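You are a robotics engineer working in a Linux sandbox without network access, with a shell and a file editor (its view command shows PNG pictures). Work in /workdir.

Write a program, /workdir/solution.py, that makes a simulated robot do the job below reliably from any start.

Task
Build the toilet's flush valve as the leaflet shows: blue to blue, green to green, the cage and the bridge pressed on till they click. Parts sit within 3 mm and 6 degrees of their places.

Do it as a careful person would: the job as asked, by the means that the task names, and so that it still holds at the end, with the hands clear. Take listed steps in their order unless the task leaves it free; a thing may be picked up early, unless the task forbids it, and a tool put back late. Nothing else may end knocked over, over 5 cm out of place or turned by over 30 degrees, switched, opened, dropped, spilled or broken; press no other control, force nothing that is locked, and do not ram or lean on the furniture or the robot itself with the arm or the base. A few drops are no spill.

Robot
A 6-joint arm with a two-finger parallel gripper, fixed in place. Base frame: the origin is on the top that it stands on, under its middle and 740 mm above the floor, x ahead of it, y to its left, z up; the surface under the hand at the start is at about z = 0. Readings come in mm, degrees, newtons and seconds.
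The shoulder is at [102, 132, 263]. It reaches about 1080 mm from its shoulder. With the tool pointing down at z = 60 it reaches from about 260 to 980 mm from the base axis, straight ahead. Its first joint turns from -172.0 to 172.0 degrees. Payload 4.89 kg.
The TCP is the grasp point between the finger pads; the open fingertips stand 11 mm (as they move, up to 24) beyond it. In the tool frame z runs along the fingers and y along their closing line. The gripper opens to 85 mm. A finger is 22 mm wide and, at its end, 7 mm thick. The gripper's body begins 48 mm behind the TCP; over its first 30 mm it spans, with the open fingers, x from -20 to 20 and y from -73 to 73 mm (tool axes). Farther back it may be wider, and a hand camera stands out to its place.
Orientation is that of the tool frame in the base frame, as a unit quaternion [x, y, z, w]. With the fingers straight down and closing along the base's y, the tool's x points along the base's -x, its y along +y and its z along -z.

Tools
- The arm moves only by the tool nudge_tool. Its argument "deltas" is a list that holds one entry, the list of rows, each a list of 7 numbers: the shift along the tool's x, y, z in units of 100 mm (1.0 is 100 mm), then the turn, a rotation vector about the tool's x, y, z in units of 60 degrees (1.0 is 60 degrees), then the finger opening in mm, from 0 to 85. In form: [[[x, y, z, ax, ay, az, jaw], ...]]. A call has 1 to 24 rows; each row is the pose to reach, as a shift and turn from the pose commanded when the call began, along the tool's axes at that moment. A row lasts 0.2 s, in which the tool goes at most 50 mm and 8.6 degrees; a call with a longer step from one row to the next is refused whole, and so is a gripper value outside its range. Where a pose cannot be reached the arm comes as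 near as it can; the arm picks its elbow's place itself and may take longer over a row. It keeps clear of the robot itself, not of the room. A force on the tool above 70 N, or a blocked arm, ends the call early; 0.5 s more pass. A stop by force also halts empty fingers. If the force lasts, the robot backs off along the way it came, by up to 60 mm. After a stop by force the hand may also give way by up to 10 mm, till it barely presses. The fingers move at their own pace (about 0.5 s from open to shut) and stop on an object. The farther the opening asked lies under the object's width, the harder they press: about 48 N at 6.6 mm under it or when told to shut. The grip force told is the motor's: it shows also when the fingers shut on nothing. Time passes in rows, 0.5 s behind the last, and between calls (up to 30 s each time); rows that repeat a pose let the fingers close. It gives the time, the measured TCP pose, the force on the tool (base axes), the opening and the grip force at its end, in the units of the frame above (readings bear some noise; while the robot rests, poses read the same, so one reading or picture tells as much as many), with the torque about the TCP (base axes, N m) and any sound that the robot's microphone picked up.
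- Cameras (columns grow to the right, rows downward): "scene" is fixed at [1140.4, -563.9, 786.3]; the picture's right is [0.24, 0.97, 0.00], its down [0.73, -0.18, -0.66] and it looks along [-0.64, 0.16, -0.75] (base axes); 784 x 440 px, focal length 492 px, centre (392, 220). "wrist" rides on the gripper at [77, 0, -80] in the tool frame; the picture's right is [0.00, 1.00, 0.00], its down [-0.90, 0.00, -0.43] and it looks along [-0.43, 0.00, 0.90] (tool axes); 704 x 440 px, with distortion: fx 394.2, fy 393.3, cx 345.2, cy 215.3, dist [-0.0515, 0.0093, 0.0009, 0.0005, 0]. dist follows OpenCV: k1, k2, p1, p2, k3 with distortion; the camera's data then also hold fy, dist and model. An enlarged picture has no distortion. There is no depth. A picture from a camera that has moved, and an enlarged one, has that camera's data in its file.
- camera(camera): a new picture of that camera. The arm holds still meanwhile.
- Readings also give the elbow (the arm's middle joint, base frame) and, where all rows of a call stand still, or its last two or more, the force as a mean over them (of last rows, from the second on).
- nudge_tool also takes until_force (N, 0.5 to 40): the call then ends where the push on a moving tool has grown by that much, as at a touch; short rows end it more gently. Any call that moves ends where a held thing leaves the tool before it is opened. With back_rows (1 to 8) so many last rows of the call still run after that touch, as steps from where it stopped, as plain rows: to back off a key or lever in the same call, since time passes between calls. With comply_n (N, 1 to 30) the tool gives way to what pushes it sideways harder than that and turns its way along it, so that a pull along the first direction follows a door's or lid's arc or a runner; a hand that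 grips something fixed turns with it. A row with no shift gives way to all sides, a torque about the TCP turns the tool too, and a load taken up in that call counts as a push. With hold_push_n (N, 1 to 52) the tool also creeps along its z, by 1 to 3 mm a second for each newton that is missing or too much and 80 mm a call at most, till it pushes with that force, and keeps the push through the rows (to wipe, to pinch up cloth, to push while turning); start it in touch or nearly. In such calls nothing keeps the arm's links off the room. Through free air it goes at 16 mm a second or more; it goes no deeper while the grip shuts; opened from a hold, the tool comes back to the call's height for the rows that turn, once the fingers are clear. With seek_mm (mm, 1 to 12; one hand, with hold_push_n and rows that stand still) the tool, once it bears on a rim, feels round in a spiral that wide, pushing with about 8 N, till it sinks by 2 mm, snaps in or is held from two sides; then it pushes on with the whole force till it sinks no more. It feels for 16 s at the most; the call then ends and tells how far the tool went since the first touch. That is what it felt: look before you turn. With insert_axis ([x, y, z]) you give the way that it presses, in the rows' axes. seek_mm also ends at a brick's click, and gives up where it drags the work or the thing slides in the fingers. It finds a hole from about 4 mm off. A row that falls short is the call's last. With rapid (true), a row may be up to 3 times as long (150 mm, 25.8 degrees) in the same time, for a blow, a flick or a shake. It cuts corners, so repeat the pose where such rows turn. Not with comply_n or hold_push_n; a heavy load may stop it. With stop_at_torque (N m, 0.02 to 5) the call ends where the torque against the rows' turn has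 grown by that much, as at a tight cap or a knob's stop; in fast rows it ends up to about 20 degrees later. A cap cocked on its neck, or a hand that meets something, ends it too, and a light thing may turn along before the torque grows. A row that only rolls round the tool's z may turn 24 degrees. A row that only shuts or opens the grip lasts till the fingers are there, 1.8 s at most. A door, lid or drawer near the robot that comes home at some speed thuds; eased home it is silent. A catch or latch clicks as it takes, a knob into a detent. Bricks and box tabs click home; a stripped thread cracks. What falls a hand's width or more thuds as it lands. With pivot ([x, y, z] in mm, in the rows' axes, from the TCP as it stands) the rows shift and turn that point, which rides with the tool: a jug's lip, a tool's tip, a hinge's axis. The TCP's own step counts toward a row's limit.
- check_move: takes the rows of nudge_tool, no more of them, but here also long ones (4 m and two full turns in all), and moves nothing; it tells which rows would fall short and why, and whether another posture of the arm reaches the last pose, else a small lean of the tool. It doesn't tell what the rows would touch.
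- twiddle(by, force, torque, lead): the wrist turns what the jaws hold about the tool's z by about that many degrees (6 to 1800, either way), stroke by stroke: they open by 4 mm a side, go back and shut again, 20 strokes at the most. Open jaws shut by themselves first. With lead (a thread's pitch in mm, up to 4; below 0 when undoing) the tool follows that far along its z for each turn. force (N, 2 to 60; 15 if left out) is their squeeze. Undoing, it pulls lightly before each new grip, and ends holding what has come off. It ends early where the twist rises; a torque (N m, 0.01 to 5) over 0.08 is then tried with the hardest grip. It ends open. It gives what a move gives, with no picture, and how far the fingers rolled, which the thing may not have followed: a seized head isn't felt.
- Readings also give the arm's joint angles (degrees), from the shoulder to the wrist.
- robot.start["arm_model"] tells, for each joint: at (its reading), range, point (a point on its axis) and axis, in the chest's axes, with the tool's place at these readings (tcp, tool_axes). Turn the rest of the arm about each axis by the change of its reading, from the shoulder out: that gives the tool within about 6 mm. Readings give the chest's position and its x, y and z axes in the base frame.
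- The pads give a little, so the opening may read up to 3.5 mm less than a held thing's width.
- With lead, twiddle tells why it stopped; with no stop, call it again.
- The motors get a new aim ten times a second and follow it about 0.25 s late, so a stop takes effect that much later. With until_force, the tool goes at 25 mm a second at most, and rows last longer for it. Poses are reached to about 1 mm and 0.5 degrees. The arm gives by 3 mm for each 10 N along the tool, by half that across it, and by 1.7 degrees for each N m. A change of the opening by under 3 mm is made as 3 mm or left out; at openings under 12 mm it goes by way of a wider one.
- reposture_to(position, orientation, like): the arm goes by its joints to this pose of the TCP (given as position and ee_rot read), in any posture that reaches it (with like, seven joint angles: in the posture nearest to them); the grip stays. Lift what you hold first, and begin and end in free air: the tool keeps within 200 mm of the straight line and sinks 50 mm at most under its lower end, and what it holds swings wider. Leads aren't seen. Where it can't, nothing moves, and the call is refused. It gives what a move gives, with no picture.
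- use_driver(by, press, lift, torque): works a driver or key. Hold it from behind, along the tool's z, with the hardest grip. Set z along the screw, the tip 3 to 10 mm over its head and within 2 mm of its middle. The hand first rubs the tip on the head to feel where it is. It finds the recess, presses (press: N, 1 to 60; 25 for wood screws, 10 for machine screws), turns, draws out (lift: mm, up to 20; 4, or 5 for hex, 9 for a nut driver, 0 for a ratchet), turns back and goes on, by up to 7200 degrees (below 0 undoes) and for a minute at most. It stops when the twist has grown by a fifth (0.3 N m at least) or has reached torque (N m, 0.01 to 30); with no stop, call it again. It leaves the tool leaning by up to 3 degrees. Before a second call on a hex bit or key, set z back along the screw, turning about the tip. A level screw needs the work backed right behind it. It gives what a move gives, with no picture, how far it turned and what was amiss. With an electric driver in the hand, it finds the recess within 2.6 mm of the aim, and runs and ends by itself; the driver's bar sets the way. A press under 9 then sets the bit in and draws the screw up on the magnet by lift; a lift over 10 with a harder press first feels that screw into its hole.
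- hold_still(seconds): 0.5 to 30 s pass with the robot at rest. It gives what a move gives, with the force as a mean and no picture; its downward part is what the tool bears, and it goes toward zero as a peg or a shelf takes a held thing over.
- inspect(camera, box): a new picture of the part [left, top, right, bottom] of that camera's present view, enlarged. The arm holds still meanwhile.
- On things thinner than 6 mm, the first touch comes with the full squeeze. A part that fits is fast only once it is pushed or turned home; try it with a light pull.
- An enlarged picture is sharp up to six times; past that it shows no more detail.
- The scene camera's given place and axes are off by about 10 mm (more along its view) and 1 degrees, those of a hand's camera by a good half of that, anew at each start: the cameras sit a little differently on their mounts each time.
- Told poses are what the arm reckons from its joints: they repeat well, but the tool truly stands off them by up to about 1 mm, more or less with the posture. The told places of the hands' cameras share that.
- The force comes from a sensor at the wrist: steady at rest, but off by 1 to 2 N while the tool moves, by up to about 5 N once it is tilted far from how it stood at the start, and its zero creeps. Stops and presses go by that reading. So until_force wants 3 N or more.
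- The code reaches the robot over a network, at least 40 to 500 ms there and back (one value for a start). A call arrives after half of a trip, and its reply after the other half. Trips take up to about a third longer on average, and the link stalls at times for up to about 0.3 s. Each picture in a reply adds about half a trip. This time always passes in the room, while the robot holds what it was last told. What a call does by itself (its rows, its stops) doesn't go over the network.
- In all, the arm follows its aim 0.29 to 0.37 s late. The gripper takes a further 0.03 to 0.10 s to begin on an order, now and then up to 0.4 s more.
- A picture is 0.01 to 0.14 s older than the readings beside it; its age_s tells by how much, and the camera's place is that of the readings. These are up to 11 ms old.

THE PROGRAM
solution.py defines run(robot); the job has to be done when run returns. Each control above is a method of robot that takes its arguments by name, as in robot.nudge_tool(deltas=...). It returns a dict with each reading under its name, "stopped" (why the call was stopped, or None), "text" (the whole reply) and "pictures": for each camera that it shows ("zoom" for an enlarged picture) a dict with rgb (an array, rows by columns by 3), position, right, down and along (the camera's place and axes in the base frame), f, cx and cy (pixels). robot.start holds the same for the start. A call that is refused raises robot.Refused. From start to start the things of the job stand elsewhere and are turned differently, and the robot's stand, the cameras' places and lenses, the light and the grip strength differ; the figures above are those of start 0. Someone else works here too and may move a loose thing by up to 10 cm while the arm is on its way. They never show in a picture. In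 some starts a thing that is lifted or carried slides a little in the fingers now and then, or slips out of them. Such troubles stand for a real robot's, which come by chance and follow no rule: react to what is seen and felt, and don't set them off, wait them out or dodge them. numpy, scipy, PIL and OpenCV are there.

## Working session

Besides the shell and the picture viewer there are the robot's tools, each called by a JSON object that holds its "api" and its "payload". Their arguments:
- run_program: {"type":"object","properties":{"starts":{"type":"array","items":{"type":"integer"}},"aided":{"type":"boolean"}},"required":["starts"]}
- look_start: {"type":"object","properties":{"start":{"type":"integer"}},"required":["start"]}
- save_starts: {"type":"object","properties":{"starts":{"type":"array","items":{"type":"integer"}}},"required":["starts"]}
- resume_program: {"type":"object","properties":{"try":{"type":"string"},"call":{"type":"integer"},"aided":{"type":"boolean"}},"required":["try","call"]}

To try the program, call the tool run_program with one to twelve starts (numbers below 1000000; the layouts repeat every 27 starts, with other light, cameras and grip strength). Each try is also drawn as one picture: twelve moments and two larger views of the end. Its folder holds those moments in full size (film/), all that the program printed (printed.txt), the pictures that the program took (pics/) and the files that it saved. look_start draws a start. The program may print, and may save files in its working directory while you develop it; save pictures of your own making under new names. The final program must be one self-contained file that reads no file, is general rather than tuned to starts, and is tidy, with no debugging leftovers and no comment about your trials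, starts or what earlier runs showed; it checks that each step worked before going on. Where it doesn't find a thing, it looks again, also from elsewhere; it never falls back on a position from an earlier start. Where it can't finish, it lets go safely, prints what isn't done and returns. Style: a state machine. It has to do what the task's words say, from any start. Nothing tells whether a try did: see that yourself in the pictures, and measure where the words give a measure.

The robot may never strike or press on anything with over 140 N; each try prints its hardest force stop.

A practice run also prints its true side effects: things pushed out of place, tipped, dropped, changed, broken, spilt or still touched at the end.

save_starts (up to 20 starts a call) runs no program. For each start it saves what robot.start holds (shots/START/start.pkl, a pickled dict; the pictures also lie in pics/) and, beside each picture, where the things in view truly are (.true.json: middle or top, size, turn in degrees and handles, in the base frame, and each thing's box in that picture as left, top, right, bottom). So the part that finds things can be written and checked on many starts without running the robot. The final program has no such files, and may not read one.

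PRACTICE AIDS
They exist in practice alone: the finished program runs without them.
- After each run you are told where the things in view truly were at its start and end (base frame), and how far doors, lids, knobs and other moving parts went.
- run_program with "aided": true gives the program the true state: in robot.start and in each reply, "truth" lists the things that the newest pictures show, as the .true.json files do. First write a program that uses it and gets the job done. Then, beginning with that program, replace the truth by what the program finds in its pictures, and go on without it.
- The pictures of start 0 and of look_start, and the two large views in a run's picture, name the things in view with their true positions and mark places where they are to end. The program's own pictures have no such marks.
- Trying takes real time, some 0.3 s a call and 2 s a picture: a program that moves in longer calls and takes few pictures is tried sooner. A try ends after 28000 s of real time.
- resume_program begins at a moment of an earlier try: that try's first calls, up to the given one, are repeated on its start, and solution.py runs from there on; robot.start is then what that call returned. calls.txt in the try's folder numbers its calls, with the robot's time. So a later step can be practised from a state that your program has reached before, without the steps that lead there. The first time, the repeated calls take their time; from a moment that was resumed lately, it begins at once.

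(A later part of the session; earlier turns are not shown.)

```bash
cd /workdir; ls; ls dev dev/src; wc -l dev/src/*
```

```text
dev
pics
runs
shots
solution.py
start0
tmp
dev:
cal.py
collect.py
fit_base.py
fit_base2.py
fit_parts.py
fitdim.py
geo.py
kin.py
kin0.py
lib.py
mont.py
src
x0.py
x1.py
x2.py
x3.py

dev/src:
10_geometry.py
20_models.py
30_vision.py
40_bench.py
  174 dev/src/10_geometry.py
  108 dev/src/20_models.py
  290 dev/src/30_vision.py
   86 dev/src/40_bench.py
  658 total
```

```bash
cd /workdir; cat dev/src/10_geometry.py dev/src/20_models.py
```

```text
import itertools
from functools import cached_property

import cv2
import numpy as np
from scipy.spatial.transform import Rotation

X, Y, Z = np.eye(3)
TABLE, TAN, RED, BLUE, GREEN, GREY, ANY = range(7)


# ---------------------------------------------------------------- geometry

def norm(v):
    return np.linalg.norm(v, axis=-1)


def unit(v):
    v = np.asarray(v, float)
    return v / (norm(v)[..., None] + 1e-12)


def frame(shift=(0, 0, 0), turn=(0, 0, 0)):
    """A pose from a shift and a rotation vector."""
    pose = np.eye(4)
    pose[:3, :3] = cv2.Rodrigues(np.radians(np.asarray(turn, float)))[0]
    pose[:3, 3] = shift
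    return pose


def turn_of(pose):
    return Rotation.from_matrix(pose[:3, :3]).as_rotvec(degrees=True)


def inverse(pose):
    back = np.eye(4)
    back[:3, :3] = pose[:3, :3].T
    back[:3, 3] = -pose[:3, 3] @ pose[:3, :3]
    return back


def carry(pose, points):
    return np.asarray(points) @ pose[:3, :3].T + pose[:3, 3]


def angle(a, b):
    return np.degrees(np.arccos(np.clip(unit(a) @ unit(b), -1, 1)))


def spread(low, high, step):
    """Evenly spaced values from low to high, no more than a step apart."""
    return np.linspace(low, high, int(np.ceil(abs(high - low) / step)) + 1)


class Shape:
    """A body of turned pieces and boxes, with the edges that a camera can see on it."""

    def __init__(self, grain=4.0):
        self.grain = grain
        self.bands, self.drums, self.boxes, self.curves = [], [], [], []

    def ring(self, r, z, x=0.0, y=0.0):
        a = np.linspace(0, 2 * np.pi, int(np.clip(2.5 * r, 12, 48)), endpoint=False)
        c, s = np.cos(a), np.sin(a)
        self.curves.append((np.c_[x + r * c, y + r * s, z + 0 * a], np.c_[-s, c, 0 * a]))
        return self

    def line(self, *corners):
        for a, b in zip(np.array(corners, float), np.array(corners[1:], float)):
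            n = int(np.clip(norm(b - a) / 3, 2, 24))
            self.curves.append((a + (np.arange(n)[:, None] + 0.5) / n * (b - a), np.tile(unit(b - a), (n, 1))))
        return self

    def turned(self, colour, profile, x=0.0, y=0.0):
        """A piece turned about an axis along z; the profile lists (radius, z)."""
        self.bands += [(x, y, *a, *b, colour) for a, b in zip(profile, profile[1:])]
        radii, heights = np.array(profile).T
        self.drums.append((x, y, radii.max(), heights.min(), heights.max()))
        for r, z in dict.fromkeys(profile):
            if r > 0:
                self.ring(r, z, x, y)
        return self

    def box(self, colour, low, high, pose=np.eye(4), edged=True):
        low, high = np.minimum(low, high), np.maximum(low, high)
        self.boxes.append((pose @ frame((low + high) / 2), (high - low) / 2, colour))
        for axis, pick in itertools.product(range(3 * edged), itertools.product((0, 1), repeat=2)):
            self.line(*(carry(pose, np.where(np.insert(pick, axis, end), high, low)) for end in (0, 1)))
        return self

    @cached_property
    def skin(self):
        """Points all over the surface."""
        points = []
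        for x, y, r0, z0, r1, z1, _ in self.bands:
            for t in spread(0, 1, self.grain / np.hypot(r1 - r0, z1 - z0)):
                r = r0 + t * (r1 - r0)
                a = spread(0, 2 * np.pi, self.grain / (r + 1))[1:]
                points.append(np.c_[x + r * np.cos(a), y + r * np.sin(a), z0 + t * (z1 - z0) + 0 * a])
        for pose, half, _ in self.boxes:
            grid = np.stack(np.meshgrid(*(spread(-h, h, self.grain) for h in half)), -1).reshape(-1, 3)
            points.append(carry(pose, grid[np.isclose(np.abs(grid), half).any(1)]))
        return np.vstack(points)

    @cached_property
    def middle(self):
        return (self.skin.min(0) + self.skin.max(0)) / 2

    @cached_property
    def radius(self):
        return norm(self.skin - self.middle).max()

    @cached_property
    def colours(self):
        return sorted({min(piece[-1], GREY) for piece in self.bands + self.boxes})

    def gap(self, points):
        """The least distance from the body to these points, below zero if one lies inside."""
        excess = [np.c_[np.hypot(points[:, 0] - x, points[:, 1] - y) - r,
                        np.maximum(z0 - points[:, 2], points[:, 2] - z1)] for x, y, r, z0, z1 in self.drums]
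        excess += [np.abs((points - pose[:3, 3]) @ pose[:3, :3]) - half for pose, half, _ in self.boxes]
        return min((norm(np.maximum(e, 0)) + np.minimum(e.max(1), 0)).min(initial=np.inf) for e in excess)

    def outline(self, eye):
        """Points and directions along all edges, with the flanks of cylinders as seen from the eye."""
        curves = list(self.curves)
        for x, y, r0, z0, r1, z1, _ in self.bands:
            if r0 == r1:
                n = int(np.clip(abs(z1 - z0) / 2.5, 1, 20))
                z = z0 + (np.arange(n) + 0.5) / n * (z1 - z0)
                toward = np.arctan2(eye[1] - y, eye[0] - x)
                half = np.arccos(r0 / max(r0, np.hypot(eye[0] - x, eye[1] - y)))
                for a in (toward - half, toward + half):
                    curves.append((np.c_[x + r0 * np.cos(a) + 0 * z, y + r0 * np.sin(a) + 0 * z, z], np.tile(Z, (n, 1))))
        return [np.vstack(column) for column in zip(*curves)]

    def cast(self, eye, rays):
        """How far each ray goes until it meets the body, and the colour there (-1 for a miss)."""
        depths, colours = np.full(len(rays), np.inf), np.full(len(rays), -1)
        reach = self.middle - eye
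        near = np.flatnonzero(reach @ reach - (rays @ reach) ** 2 < (self.radius + 1) ** 2)
        if not len(near):
            return depths, colours
        rays, depth, seen = rays[near] + 1e-9, depths[near], colours[near]

        def keep(t, hit, colour):
            hit &= (t > 0) & (t < depth)
            depth[hit], seen[hit] = t[hit], colour

        dx, dy, dz = rays.T
        for x, y, r0, z0, r1, z1, colour in self.bands:
            ex, ey, ez = eye - (x, y, z0)
            if z0 == z1:
                t = -ez / dz
                r = np.hypot(ex + t * dx, ey + t * dy)
                keep(t, (r - r0) * (r - r1) <= 0, colour)
                continue
            k = (r1 - r0) / (z1 - z0)
            a = dx * dx + dy * dy - (k * dz) ** 2
            b = ex * dx + ey * dy - (r0 + k * ez) * k * dz
            root = b * b - a * (ex * ex + ey * ey - (r0 + k * ez) ** 2)
            for sign in (-1, 1):
                t = (sign * np.sqrt(np.abs(root)) - b) / a
                z = ez + t * dz
                keep(t, (root > 0) & (z * (z - z1 + z0) <= 0), colour)
        for pose, half, colour in self.boxes:
            way = pose[:3, :3].T @ rays.T
            centre, span = ((pose[:3, 3] - eye) @ pose[:3, :3])[:, None] / way, half[:, None] / np.abs(way)
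            t = (centre - span).max(0)
            keep(t, t <= (centre + span).min(0), colour)
        depths[near], colours[near] = depth, seen
        return depths, colours


# ---------------------------------------------------------------- what things look like

ROD, ROD_TOP, TRAY_FLOOR = 58.0, 126.0, 4.0
TRAY = np.array([114.0, 134.0])
FLIP = frame(turn=180 * Y)
CAMERA = frame((76.87, 0, -79.8), -25.45 * Y) @ frame(turn=90 * Z)


def base_shape():
    shape = Shape().box(GREY, (-85, -55, 0), (85, 55, 10.5)).box(GREY, (-70, -8.75, 10.5), (70, 8.75, 17))
    shape.turned(GREY, [(32, 10.5), (32, 17.7), (24.4, 17.7)])
    shape.turned(GREY, [(24.4, 17.7), (24.4, 28.7), (23.4, 29.7), (14.5, 29.7)])
    shape.turned(GREY, [(14.5, 29.7), (14.5, 35), (13.5, 36), (11.3, 36), (10.3, 35), (10.3, 12)])
    for side, colour, top in ((-1, BLUE, 40), (1, GREEN, 66)):
        shape.turned(GREY, [(4, 17), (4, 124), (2.8, ROD_TOP), (0, ROD_TOP)], side * ROD)
        shape.turned(colour, [(4, top - 6), (8.5, top - 6), (8.5, top), (4, top)], side * ROD)
        shape.box(colour, (side * 38, -47, 10.5), (side * 78, -33, 10.6))
    return shape


def seal_shape():
    return Shape().turned(RED, [(15, 0), (24, 0), (24, 9), (15, 9), (15, 0)])


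def tube_shape():
    shape = Shape().turned(GREY, [(0, 0), (9, 0), (9, 13)])
    shape.turned(GREY, [(9, 13), (23, 13), (23, 17), (12, 17)])
    return shape.turned(GREY, [(12, 17), (12, 75), (11, 76), (9.3, 76), (9.3, 17), (0, 17)])


def cage_shape():
    shape = Shape().turned(GREY, [(25.5, 12), (25.5, 0), (28.5, 0), (28.5, 12)]).turned(ANY, [(28.5, 12), (28.5, 42)])
    return shape.turned(GREY, [(28.5, 42), (28.5, 86), (12.7, 86), (12.7, 82), (25.5, 82), (25.5, 42)])


def float_shape(colour):
    return Shape().turned(colour, [(6.5, 0), (18.5, 0), (18.5, 28), (6.5, 28), (4.5, 26), (4.5, 2), (6.5, 0)])


def bridge_shape():
    shape = Shape().box(GREY, (-65.6, -19, 0), (65.6, 19, 10))
    shape.box(GREY, (-39.7, -19, 10), (39.7, 19, 36))
    for side, colour, bore in ((-1, BLUE, 14.15), (1, GREEN, 10.1)):
        shape.box(colour, (side * 65.6, -19, 0), (side * 72, 19, 10))
        shape.ring(4.45, 10, side * ROD).ring(4.45, 0, side * ROD).ring(bore, 36, side * 20)
    return shape


def button_shape(colour, r, dot):
    shape = Shape(3).turned(colour, [(0, 0), (2.5, 0), (2.5, 14.5)])
    shape.turned(colour, [(2.5, 14.5), (r, 14.5), (r, 25.8)])
    shape.turned(GREY, [(r, 25.8), (r, 34), (r - 1, 35), (dot, 35)])
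    return shape.turned(colour, [(dot, 35), (0, 35)])


def tip_of(opening):
    """How far the fingertips stand beyond the TCP."""
    return -32.7 + 57 * np.sqrt(1 - (0.643 - (85 - opening) / 114) ** 2)


def hand_shape(opening):
    """The gripper and its camera, in the tool's frame."""
    tip, pad = tip_of(opening), opening / 2
    shape = Shape(12).turned(ANY, [(0, -82), (41, -82), (41, -200), (0, -200)])
    shape.box(ANY, (-21, -40, -90), (21, 40, -58)).box(ANY, (-56, -18, -116), (-30, 18, -70))
    shape.box(ANY, (30, -7, -120), (70, 7, -90)).box(ANY, (59, -15, -112), (99, 15, -75))
    for side in (-1, 1):
        shape.box(ANY, (-11, side * pad, tip - 38), (11, side * (pad + 7.5), tip))
        shape.box(ANY, (-13.5, side * (pad + 5), tip - 50), (13.5, side * (pad + 15), tip - 18))
        shape.box(ANY, (-14, side * (pad + 5), tip - 58), (14, side * (pad + 22), tip - 37))
        shape.box(ANY, (-14, side * (pad + 5), -92), (14, side * max(pad + 31, 61), tip - 44))
        lean = np.degrees(np.arcsin((pad - 5.5) / 57.5))
        shape.box(ANY, (-19.5, -5, 0), (19.5, 5, 62), frame((0, side * 13.2, -77.5), -side * lean * X))
    return shape


def tray_shape():
    shape = Shape()
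    for turn, (a, b) in itertools.product((0, 180), (TRAY, TRAY[::-1])):
        pose = frame(turn=(turn + 90 * (a > b)) * Z)
        shape.box(TAN, (a - 3.6, -b, TRAY_FLOOR), (a - 0.4, b, 14), pose, edged=False)
        for x, z in ((a - 3.6, 14), (a - 0.4, 14), (a - 0.4, 0)):
            shape.line(*carry(pose, [(x, 12 - b, z), (x, b - 12, z)]))
    return shape.box(TAN, (*-TRAY, 0), (*TRAY, TRAY_FLOOR), edged=False)


def body_tray_shape():
    shape = tray_shape().turned(TAN, [(24, 4), (24, 18), (10.8, 18), (10.8, 4)], -45, 69.5)
    return shape.turned(TAN, [(13.5, 4), (13.5, 9), (0, 9)], 45, -50)


def top_tray_shape():
    shape = tray_shape().box(TAN, (-4.4, -21.5, 4), (80.2, 12.3, 21)).ring(3, 21, 15.4, -4.6).ring(3, 21, 60.4, -4.6)
    return shape.box(TAN, (35.2, 55.3, 4), (44.7, 114.7, 13)).box(TAN, (-35.2, 55.3, 4), (-44.7, 114.7, 13))


def leaflet_shape():
    board = frame((0, -96.5, 3), 62 * X)
    shape = Shape(10).box(ANY, (-210, 0, -3), (210, 297, 0), board).box(GREY, (-210, -92, 0), (210, 96.5, 3))
    return shape.line(*carry(board, [(81, 13, 0), (188, 13, 0), (188, 82, 0), (81, 82, 0), (81, 13, 0)]))


def stand_shape():
    """The robot's own pedestal and mast."""
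    shape = Shape(12).box(ANY, (-112, -217, 55), (152, 142, 102)).turned(ANY, [(100, 0), (100, 55)])
    return shape.turned(ANY, [(30, 100), (30, 500)], -75, -165)
```

```bash
cd /workdir; cat dev/src/30_vision.py dev/src/40_bench.py
```

```text
# ---------------------------------------------------------------- seeing

class Estimate:
    """A pose, and how far it may be off along and about its own axes."""

    def __init__(self, pose, doubt=(0,) * 6):
        self.pose, self.doubt = pose, doubt


class Thing(Estimate):
    """A shape at a pose, which it has had since the view with the given number."""

    def __init__(self, shape, pose=None, doubt=(0,) * 6, since=0):
        super().__init__(pose, doubt)
        self.shape, self.since = shape, since

    @property
    def middle(self):
        return carry(self.pose, self.shape.middle)


def sample(image, pixels, how=cv2.INTER_LINEAR):
    pixels = pixels.astype(np.float32)
    return cv2.remap(image, pixels[..., 0], pixels[..., 1], how, borderMode=cv2.BORDER_REPLICATE)


class Camera(Estimate):
    """How a camera truly sits against its told pose, and the tint of its pictures."""

    def __init__(self):
        super().__init__(np.eye(4), (8, 8, 8, 1, 1, 1))
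        self.tint = 0.07

    def colours(self, rgb, whole):
        tone = np.log(cv2.GaussianBlur(rgb.astype(np.float32), (0, 0), 0.8) + 12)
        warm, green = tone @ (0.53, 0.32, -0.85), tone @ (-0.85, 1.38, -0.53)
        top = (green > 0.08) & (green < 0.2) & (np.abs(warm) < 0.3)
        if whole and top.mean() > 0.1:
            self.tint = np.median(warm[top])
        warm -= self.tint
        tests = [green < -0.25, green > 0.3, warm < -0.27, green > 0.065, warm > 0.17]
        return np.select(tests, [RED, GREEN, BLUE, TABLE, TAN], GREY).astype(np.uint8)


class View:
    """One picture, with the place from which it was taken."""

    def __init__(self, picture, camera, number, whole=True):
        self.camera, self.number, self.hand = camera, number, []
        self.told = frame(picture["position"])
        axes = np.column_stack([picture[key] for key in ("right", "down", "along")])
        self.told[:3, :3] = Rotation.from_matrix(axes).as_matrix()
        self.slip = Estimate(np.eye(4))
        self.f, self.centre = picture["f"], np.array([picture["cx"], picture["cy"]]) - 0.5
        self.size = np.array(picture["rgb"].shape[1::-1])
        self.tone = cv2.GaussianBlur(np.log(picture["rgb"].astype(np.float32) + 25), (0, 0), 0.8)
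        self.colours = camera.colours(picture["rgb"], whole)

    @property
    def pose(self):
        return self.told @ self.camera.pose @ self.slip.pose

    def project(self, points):
        """Pixels of points given in the camera's frame."""
        return points[..., :2] / np.maximum(points[..., 2:], 1) * self.f + self.centre

    def pixels(self, points):
        return self.project(carry(inverse(self.pose), points))

    def shows(self, pixels, border=3):
        return ((pixels >= border) & (pixels < self.size - border)).all(-1)

    def rays(self, pixels):
        flat = (pixels - self.centre) / self.f
        return unit(np.concatenate([flat, np.ones_like(flat[..., :1])], -1)) @ self.pose[:3, :3].T

    def on_level(self, pixels, z):
        """Where the rays through these pixels meet a level plane."""
        eye, rays = self.pose[:3, 3], self.rays(pixels)
        return eye + rays * (z - eye[2]) / np.minimum(rays[..., 2:], -0.05)

    def cast(self, things, rays):
        """Depth and colour of the nearest of the things along each ray."""
        depths, colours = np.full(len(rays), np.inf), np.full(len(rays), -1)
        eye = self.pose[:3, 3]
        for thing in things:
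            depth, colour = thing.shape.cast(carry(inverse(thing.pose), eye), rays @ thing.pose[:3, :3])
            nearer = depth < depths
            depths[nearer], colours[nearer] = depth[nearer], colour[nearer]
        return depths, colours

    def present(self, scenery):
        return self.hand + [thing for thing in scenery if thing.since <= self.number]

    def outline(self, thing, scenery):
        """The thing's edge points that this view can show, and the share of the unhidden ones that they make up."""
        eye = self.pose[:3, 3]
        own_eye = carry(inverse(thing.pose), eye)
        points, tangents = thing.shape.outline(own_eye)
        span, sideways = norm(points - own_eye), np.cross(unit(points - own_eye), tangents)
        depths = [thing.shape.cast(own_eye, unit(points + s * unit(sideways) - own_eye))[0] for s in (-0.15, 0.15)]
        open_ = (np.maximum(*depths) > span - 0.6) & (np.minimum(*depths) > span - 4) & (norm(sideways) > 0.2)
        placed = carry(thing.pose, points)
        seen = np.flatnonzero(open_ & self.shows(self.pixels(placed)))
        others = [other for other in self.present(scenery) if other is not thing]
        seen = seen[self.cast(others, unit(placed[seen] - eye))[0] > span[seen] - 2.5]
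        return points[seen], tangents[seen], len(seen) / max(1, open_.sum())

    def edges(self, pixels, normals, blur):
        """How far along each normal the picture has an edge, and how sure that is."""
        t = spread(-3 * blur, 3 * blur, max(0.5, blur / 6))
        step = t[1] - t[0]
        line, across = pixels[:, None] + t[:, None] * normals[:, None], max(1.0, step) * normals[:, None]
        slope = norm(sample(self.tone, line + across) - sample(self.tone, line - across))
        before, at, after = slope[:, :-2], slope[:, 1:-1], slope[:, 2:]
        offset = t[1:-1] + step * np.clip(0.5 * (before - after) / np.minimum(before - 2 * at + after, -1e-6), -1, 1)
        weight = (at >= before) * (at > after) * np.clip(at - 0.04, 0, 0.4) * np.exp(-0.5 * (offset / blur) ** 2)
        total = weight.sum(1)
        return (weight * offset).sum(1) / (total + 1e-9), total / (total + 0.05)

    def misfit(self, thing, points, tangents, tolerance):
        """Weighted offsets of the outline from the picture's edges, and how they change with both poses."""
        relative = inverse(self.pose) @ thing.pose
        seen = carry(relative, points)
        pixels, scale = self.project(seen), seen[:, 2] / self.f
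        normals = unit((self.project(carry(relative, points + 0.1 * tangents)) - pixels)[:, ::-1] * (-1, 1))
        blur = max(0.9, tolerance / np.median(scale))
        offset, sure = self.edges(pixels, normals, blur)
        slope = np.c_[normals, -(normals * seen[:, :2]).sum(1) / seen[:, 2]]
        own = slope @ relative[:3, :3]
        weight = np.sqrt(sure) / np.maximum(blur * scale, 0.5)
        by_thing = np.c_[own, np.radians(np.cross(points, own))] * weight[:, None]
        by_camera = -np.c_[slope, np.radians(np.cross(seen, slope))] * weight[:, None]
        return offset * scale * weight, by_thing, by_camera, sure.mean()

    def unexplained(self, scenery):
        """The picture's colours, with ANY wherever a known thing accounts for them."""
        pixels = np.stack(np.meshgrid(*(np.arange(2.0, n + 2, 4) for n in self.size)), -1)
        known = self.cast(self.present(scenery), self.rays(pixels.reshape(-1, 2)))[1].reshape(pixels.shape[:2])
        colours = self.colours.copy()
        for colour in (RED, BLUE, GREEN, GREY, ANY):
            mask = cv2.dilate((known == colour).astype(np.uint8), np.ones((3, 3), np.uint8))
            mask = cv2.resize(mask, tuple(self.size), interpolation=cv2.INTER_NEAREST) > 0
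            colours[mask & ((colours == colour) | (colour == ANY))] = ANY
        return colours

    def match(self, colours, shape, poses, slack):
        """Slides the shape, in each of these poses at one spot, over the colours: (score, pose) where it fits best."""
        middle = carry(inverse(self.pose) @ poses[0], shape.middle)
        centre, cell = self.project(middle), shape.radius / 16 * self.f * norm(middle) / middle[2] ** 2

        def grid(cells, parts):
            steps = (np.arange((2 * cells + 1) * parts) + 0.5) / parts - cells - 0.5
            return centre + cell * np.stack(np.meshgrid(steps, steps), -1)

        fine = grid(19 + slack, 3)
        seen = np.where(self.shows(fine, 0), sample(colours, fine, cv2.INTER_NEAREST), ANY)
        layers = np.dstack([seen == colour for colour in shape.colours] + [seen != ANY]).astype(np.float32)
        layers = cv2.resize(layers, None, fx=1 / 3, fy=1 / 3, interpolation=cv2.INTER_AREA)
        rays, found = self.rays(grid(19, 1).reshape(-1, 2)), []
        for pose in poses:
            stencil = self.cast([Thing(shape, pose)], rays)[1].reshape(39, 39)
            inside = np.dstack([stencil == colour for colour in shape.colours]).astype(np.float32)
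            inside[..., -1] += 0.5 * (stencil == ANY)
            rim = (cv2.dilate(inside, np.ones((5, 5), np.uint8)).reshape(inside.shape) > 0) & (stencil < 0)[..., None]
            inside *= np.where(np.array(shape.colours) == GREY, 1, 3)
            inside /= inside.sum() + 1e-6
            kernel = np.dstack([2 * inside - rim / (rim.sum() + 1e-6), -inside.sum(2)]).astype(np.float32)
            _, score, _, at = cv2.minMaxLoc(cv2.matchTemplate(layers, kernel, cv2.TM_CCORR))
            at = centre + cell * (np.array(at) - slack)
            here = carry(pose, shape.middle)
            found.append((score, frame(self.on_level(at, here[2]) - here) @ pose))
        return found

    def on_table(self, points):
        """Whether the foot of each point lies within the table's outline in this picture."""
        pixels = self.pixels(np.reshape(points, (-1, np.shape(points)[-2], 3)) * (1, 1, 0))
        return ((sample(self.table, pixels, cv2.INTER_NEAREST) > 0) & self.shows(pixels)).reshape(np.shape(points)[:-1])

    @cached_property
    def table(self):
        mask = cv2.morphologyEx((self.colours == TABLE).astype(np.uint8), cv2.MORPH_OPEN, np.ones((7, 7), np.uint8))
        _, labels, stats, _ = cv2.connectedComponentsWithStats(mask)
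        if len(stats) < 2 or self.hand:
            return np.ones_like(mask)
        main = np.isin(labels, 1 + np.flatnonzero(stats[1:, 4] > 0.25 * stats[1:, 4].max())).astype(np.uint8)
        return cv2.fillConvexPoly(np.zeros_like(mask), cv2.convexHull(cv2.findNonZero(main)), 1)

    def patches(self, colours, shape):
        """The middles of patches on the table that have the shape's colours and about its size."""
        cell = shape.radius / 5
        spots = np.stack(np.meshgrid(np.arange(-500, 1150, cell), np.arange(-1150, 1150, cell), [15]), -1)[:, :, 0]
        pixels = self.pixels(spots)
        within = self.on_table(spots)

        def cover(wanted, reach):
            mask = cv2.blur(np.isin(colours, wanted).astype(np.float32), (3, 3))
            return cv2.GaussianBlur(sample(mask, pixels) * self.shows(pixels), (0, 0), reach)

        strength = (cover(shape.colours, 2) - 0.8 * cover(shape.colours, 6)) * within
        if len(shape.colours) > 1:
            strength *= cover(shape.colours[:-1], 4) > 0.002
        found = []
        while len(found) < 10 and strength.max() > 0.08:
            found.append(spots[np.unravel_index(strength.argmax(), strength.shape)])
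            strength[norm(spots - found[-1]) < shape.radius] = 0
        return found

    def guesses(self, colours, shape, rests, spots):
        """Resting poses near the spots in which the shape would explain the colours, the likeliest first."""
        middles = [carry(rest, shape.middle) for rest in rests]
        found = []
        for pixel in filter(self.shows, map(self.pixels, spots)):
            poses = [frame(self.on_level(pixel, middle[2]) - middle) @ rest for middle, rest in zip(middles, rests)]
            found += sorted(self.match(colours, shape, poses, 14), key=first, reverse=True)[:6]
        turned = []
        for _, pose in sorted(found, key=first, reverse=True)[:18]:
            middle = carry(pose, shape.middle)
            poses = [frame(middle, turn * Z) @ frame(-middle) @ pose for turn in (0, -5, 5, -10, 10)]
            turned.append(max(self.match(colours, shape, poses, 4), key=first))
        distinct = []
        for score, pose in sorted(turned, key=first, reverse=True):
            if score > 0.1 and not any(alike(shape, pose, other, shape.radius / 4, 15) for other in distinct):
                distinct.append(pose)
        return distinct

    def agreement(self, thing, scenery):
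        """How much of the thing's outline is in sight, and how well edges and colours bear it out."""
        points, tangents, share = self.outline(thing, scenery)
        if len(points) <= 8:
            return 0.0, 0.0
        pixels = self.pixels(carry(thing.pose, thing.shape.skin[::1 + len(thing.shape.skin) // 600]))
        rays = self.rays(pixels[self.shows(pixels)])
        depth, expected = self.cast([thing], rays)
        others = [other for other in self.present(scenery) if other is not thing]
        seen = self.colours[tuple(np.round(pixels[self.shows(pixels)]).astype(int).T[::-1])]
        weight = (depth < self.cast(others, rays)[0] + 2) * (expected >= 0) * np.where(expected < GREY, 3, expected == GREY)
        colour = (weight @ (seen == expected) + 1) / (weight.sum() + 1)
        return share, self.misfit(thing, points, tangents, 0.3)[3] * (0.5 + 0.5 * colour)


def first(pair):
    return pair[0]


def alike(shape, a, b, shift, turn):
    """Whether two poses of a shape differ by less than this; a roll about its axis doesn't count for a round one."""
    off = norm(turn_of(inverse(a) @ b)) if shape.boxes else angle(a[:3, 2], b[:3, 2])
    return off < turn and norm(carry(a, shape.middle) - carry(b, shape.middle)) < shift


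def rests_of(shape, tilts, floor, step=15):
    """The poses in which the shape can rest, given its stable tilts."""
    rests = []
    for tilt in tilts:
        pose = frame(turn=tilt)
        pose[2, 3] = floor - carry(pose, shape.skin)[:, 2].min()
        round_ = not shape.boxes and abs(pose[2, 2]) > 0.99
        rests += [frame(turn=yaw * Z) @ pose for yaw in range(0, 360, 360 if round_ else step)]
    return rests


def adjust(things, views, scenery, tolerances, cameras=()):
    """Shifts the things, and the cameras if given, until their outlines lie on the edges in all views."""
    for view in views:
        view.slip.pose = np.eye(4)
        view.slip.doubt = np.repeat((0.3, 0.05), 3) * (1 if cameras or view is not views[-1] else 0.2)
    loose = [*things, *cameras, *(view.slip for view in views)]
    slots = {estimate: np.arange(6) + 6 * i for i, estimate in enumerate(loose)}
    firmness = 1 / (np.concatenate([estimate.doubt for estimate in loose]) + 1e-4) ** 2
    drift = np.zeros(len(firmness))
    for i, tolerance in enumerate(tolerances):
        if i % 4 == 0:
            outlines = [(view, thing, *view.outline(thing, scenery)[:2]) for view in views for thing in things
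                        if thing.since <= view.number]
        normal, pull = np.diag(firmness), -firmness * drift
        for view, thing, points, tangents in outlines:
            if len(points) > 8:
                offset, by_thing, by_camera, _ = view.misfit(thing, points, tangents, tolerance)
                movers = [view.slip] + [view.camera] * (view.camera in cameras)
                columns = np.hstack([by_thing] + [by_camera] * len(movers))
                slot = np.concatenate([slots[estimate] for estimate in [thing] + movers])
                normal[np.ix_(slot, slot)] += columns.T @ columns
                pull[slot] += columns.T @ offset
        step = np.linalg.solve(normal, pull)
        drift += step
        for estimate, slot in slots.items():
            estimate.pose = estimate.pose @ frame(*step[slot].reshape(2, 3))


# ---------------------------------------------------------------- what is known of the bench

LEVEL = (8, 8, 0, 0, 0, 8)
FINE = (1.5, 1, 0.7, 0.5, 0.4, 0.3)
GOOD = 0.45


class Fixture(Thing):
    """A thing that stands on the table and is not to be moved."""

    def __init__(self, name, shape):
        super().__init__(shape, doubt=LEVEL)
        self.name, self.rests = name, rests_of(shape, [0 * X], 0)


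class Part(Thing):
    """A piece of the valve. Its seat is its pose on the base, its tilts are the ways in which it can lie."""

    def __init__(self, name, shape, seat, tilts):
        super().__init__(shape, doubt=(6, 6, 6, 10, 10, 10 * bool(shape.boxes)))
        self.name, self.seat, self.rests = name, frame(seat), rests_of(shape, tilts, TRAY_FLOOR)
        self.fitted = False


def valve_parts():
    """The parts in the leaflet's order."""
    tilts = [0 * Y, 90 * Y, 180 * Y]
    return [
        Part("seal", seal_shape(), (0, 0, 30), tilts[:2]),
        Part("overflow tube", tube_shape(), (0, 0, 26), [0 * Y, 100.5 * Y, 48 * Y, 180 * Y]),
        Part("cage", cage_shape(), (0, 0, 18), tilts),
        Part("blue float", float_shape(BLUE), (-ROD, 0, 40), tilts[:2]),
        Part("green float", float_shape(GREEN), (ROD, 0, 66), tilts[:2]),
        Part("bridge", bridge_shape(), (0, 0, 104), [0 * X, 90 * X, -90 * X, 180 * X]),
        Part("blue button", button_shape(BLUE, 13.35, 5.4), (-20, 0, 116), tilts),
        Part("green button", button_shape(GREEN, 9.3, 3.85), (20, 0, 116), tilts),
    ]


class Bench:
    """All pictures so far, and the poses of the things that they show."""

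    def __init__(self):
        self.views, self.wrist_camera, self.scene_camera = [], Camera(), Camera()
        self.base, self.leaflet = Fixture("base", base_shape()), Fixture("leaflet", leaflet_shape())
        self.trays = [Fixture("body tray", body_tray_shape()), Fixture("top tray", top_tray_shape())]
        self.parts = valve_parts()
        self.stand = Thing(stand_shape(), np.eye(4))

    @property
    def scenery(self):
        return [thing for thing in (self.stand, self.base, self.leaflet, *self.trays, *self.parts) if thing.pose is not None]

    def witnesses(self, thing, most=4):
        """The newest wrist views that show the thing as it now stands."""
        return [view for view in self.views if view.camera is self.wrist_camera and view.number >= thing.since
                and view.shows(view.pixels(thing.middle), -20)][-most:]

    def rating(self, thing, views):
        shares, marks = np.array([view.agreement(thing, self.scenery) for view in views]).T
        return shares @ marks / max(shares.sum(), 0.4)

    def candidates(self, thing, view, spots=None, most=5):
        """(rating, pose) of likely places of the thing in this view, the best first."""
        kept, thing.pose = thing.pose, None
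        colours = view.unexplained(self.scenery)
        spots = view.patches(colours, thing.shape) if spots is None else spots
        found = []
        for thing.pose in view.guesses(colours, thing.shape, thing.rests, spots)[:most]:
            adjust([thing], [view], self.scenery, np.geomspace(thing.shape.radius / 14, 0.5, 10))
            found.append((self.rating(thing, [view]), thing.pose))
        thing.pose = kept
        return sorted(found, key=first, reverse=True)

    def find(self, thing, views):
        """Searches the views for the thing; its pose is None afterwards if none of them shows it."""
        thing.pose, best = None, (GOOD, None)
        found = sorted((pair for view in views for pair in self.candidates(thing, view)), key=first, reverse=True)
        for _, thing.pose in found[:5]:
            witnesses = self.witnesses(thing) or views
            adjust([thing], witnesses, self.scenery, (2, 2) + FINE)
            best = max(best, (self.rating(thing, witnesses), thing.pose), key=first)
        thing.pose = best[1]
        return thing.pose is not None
```

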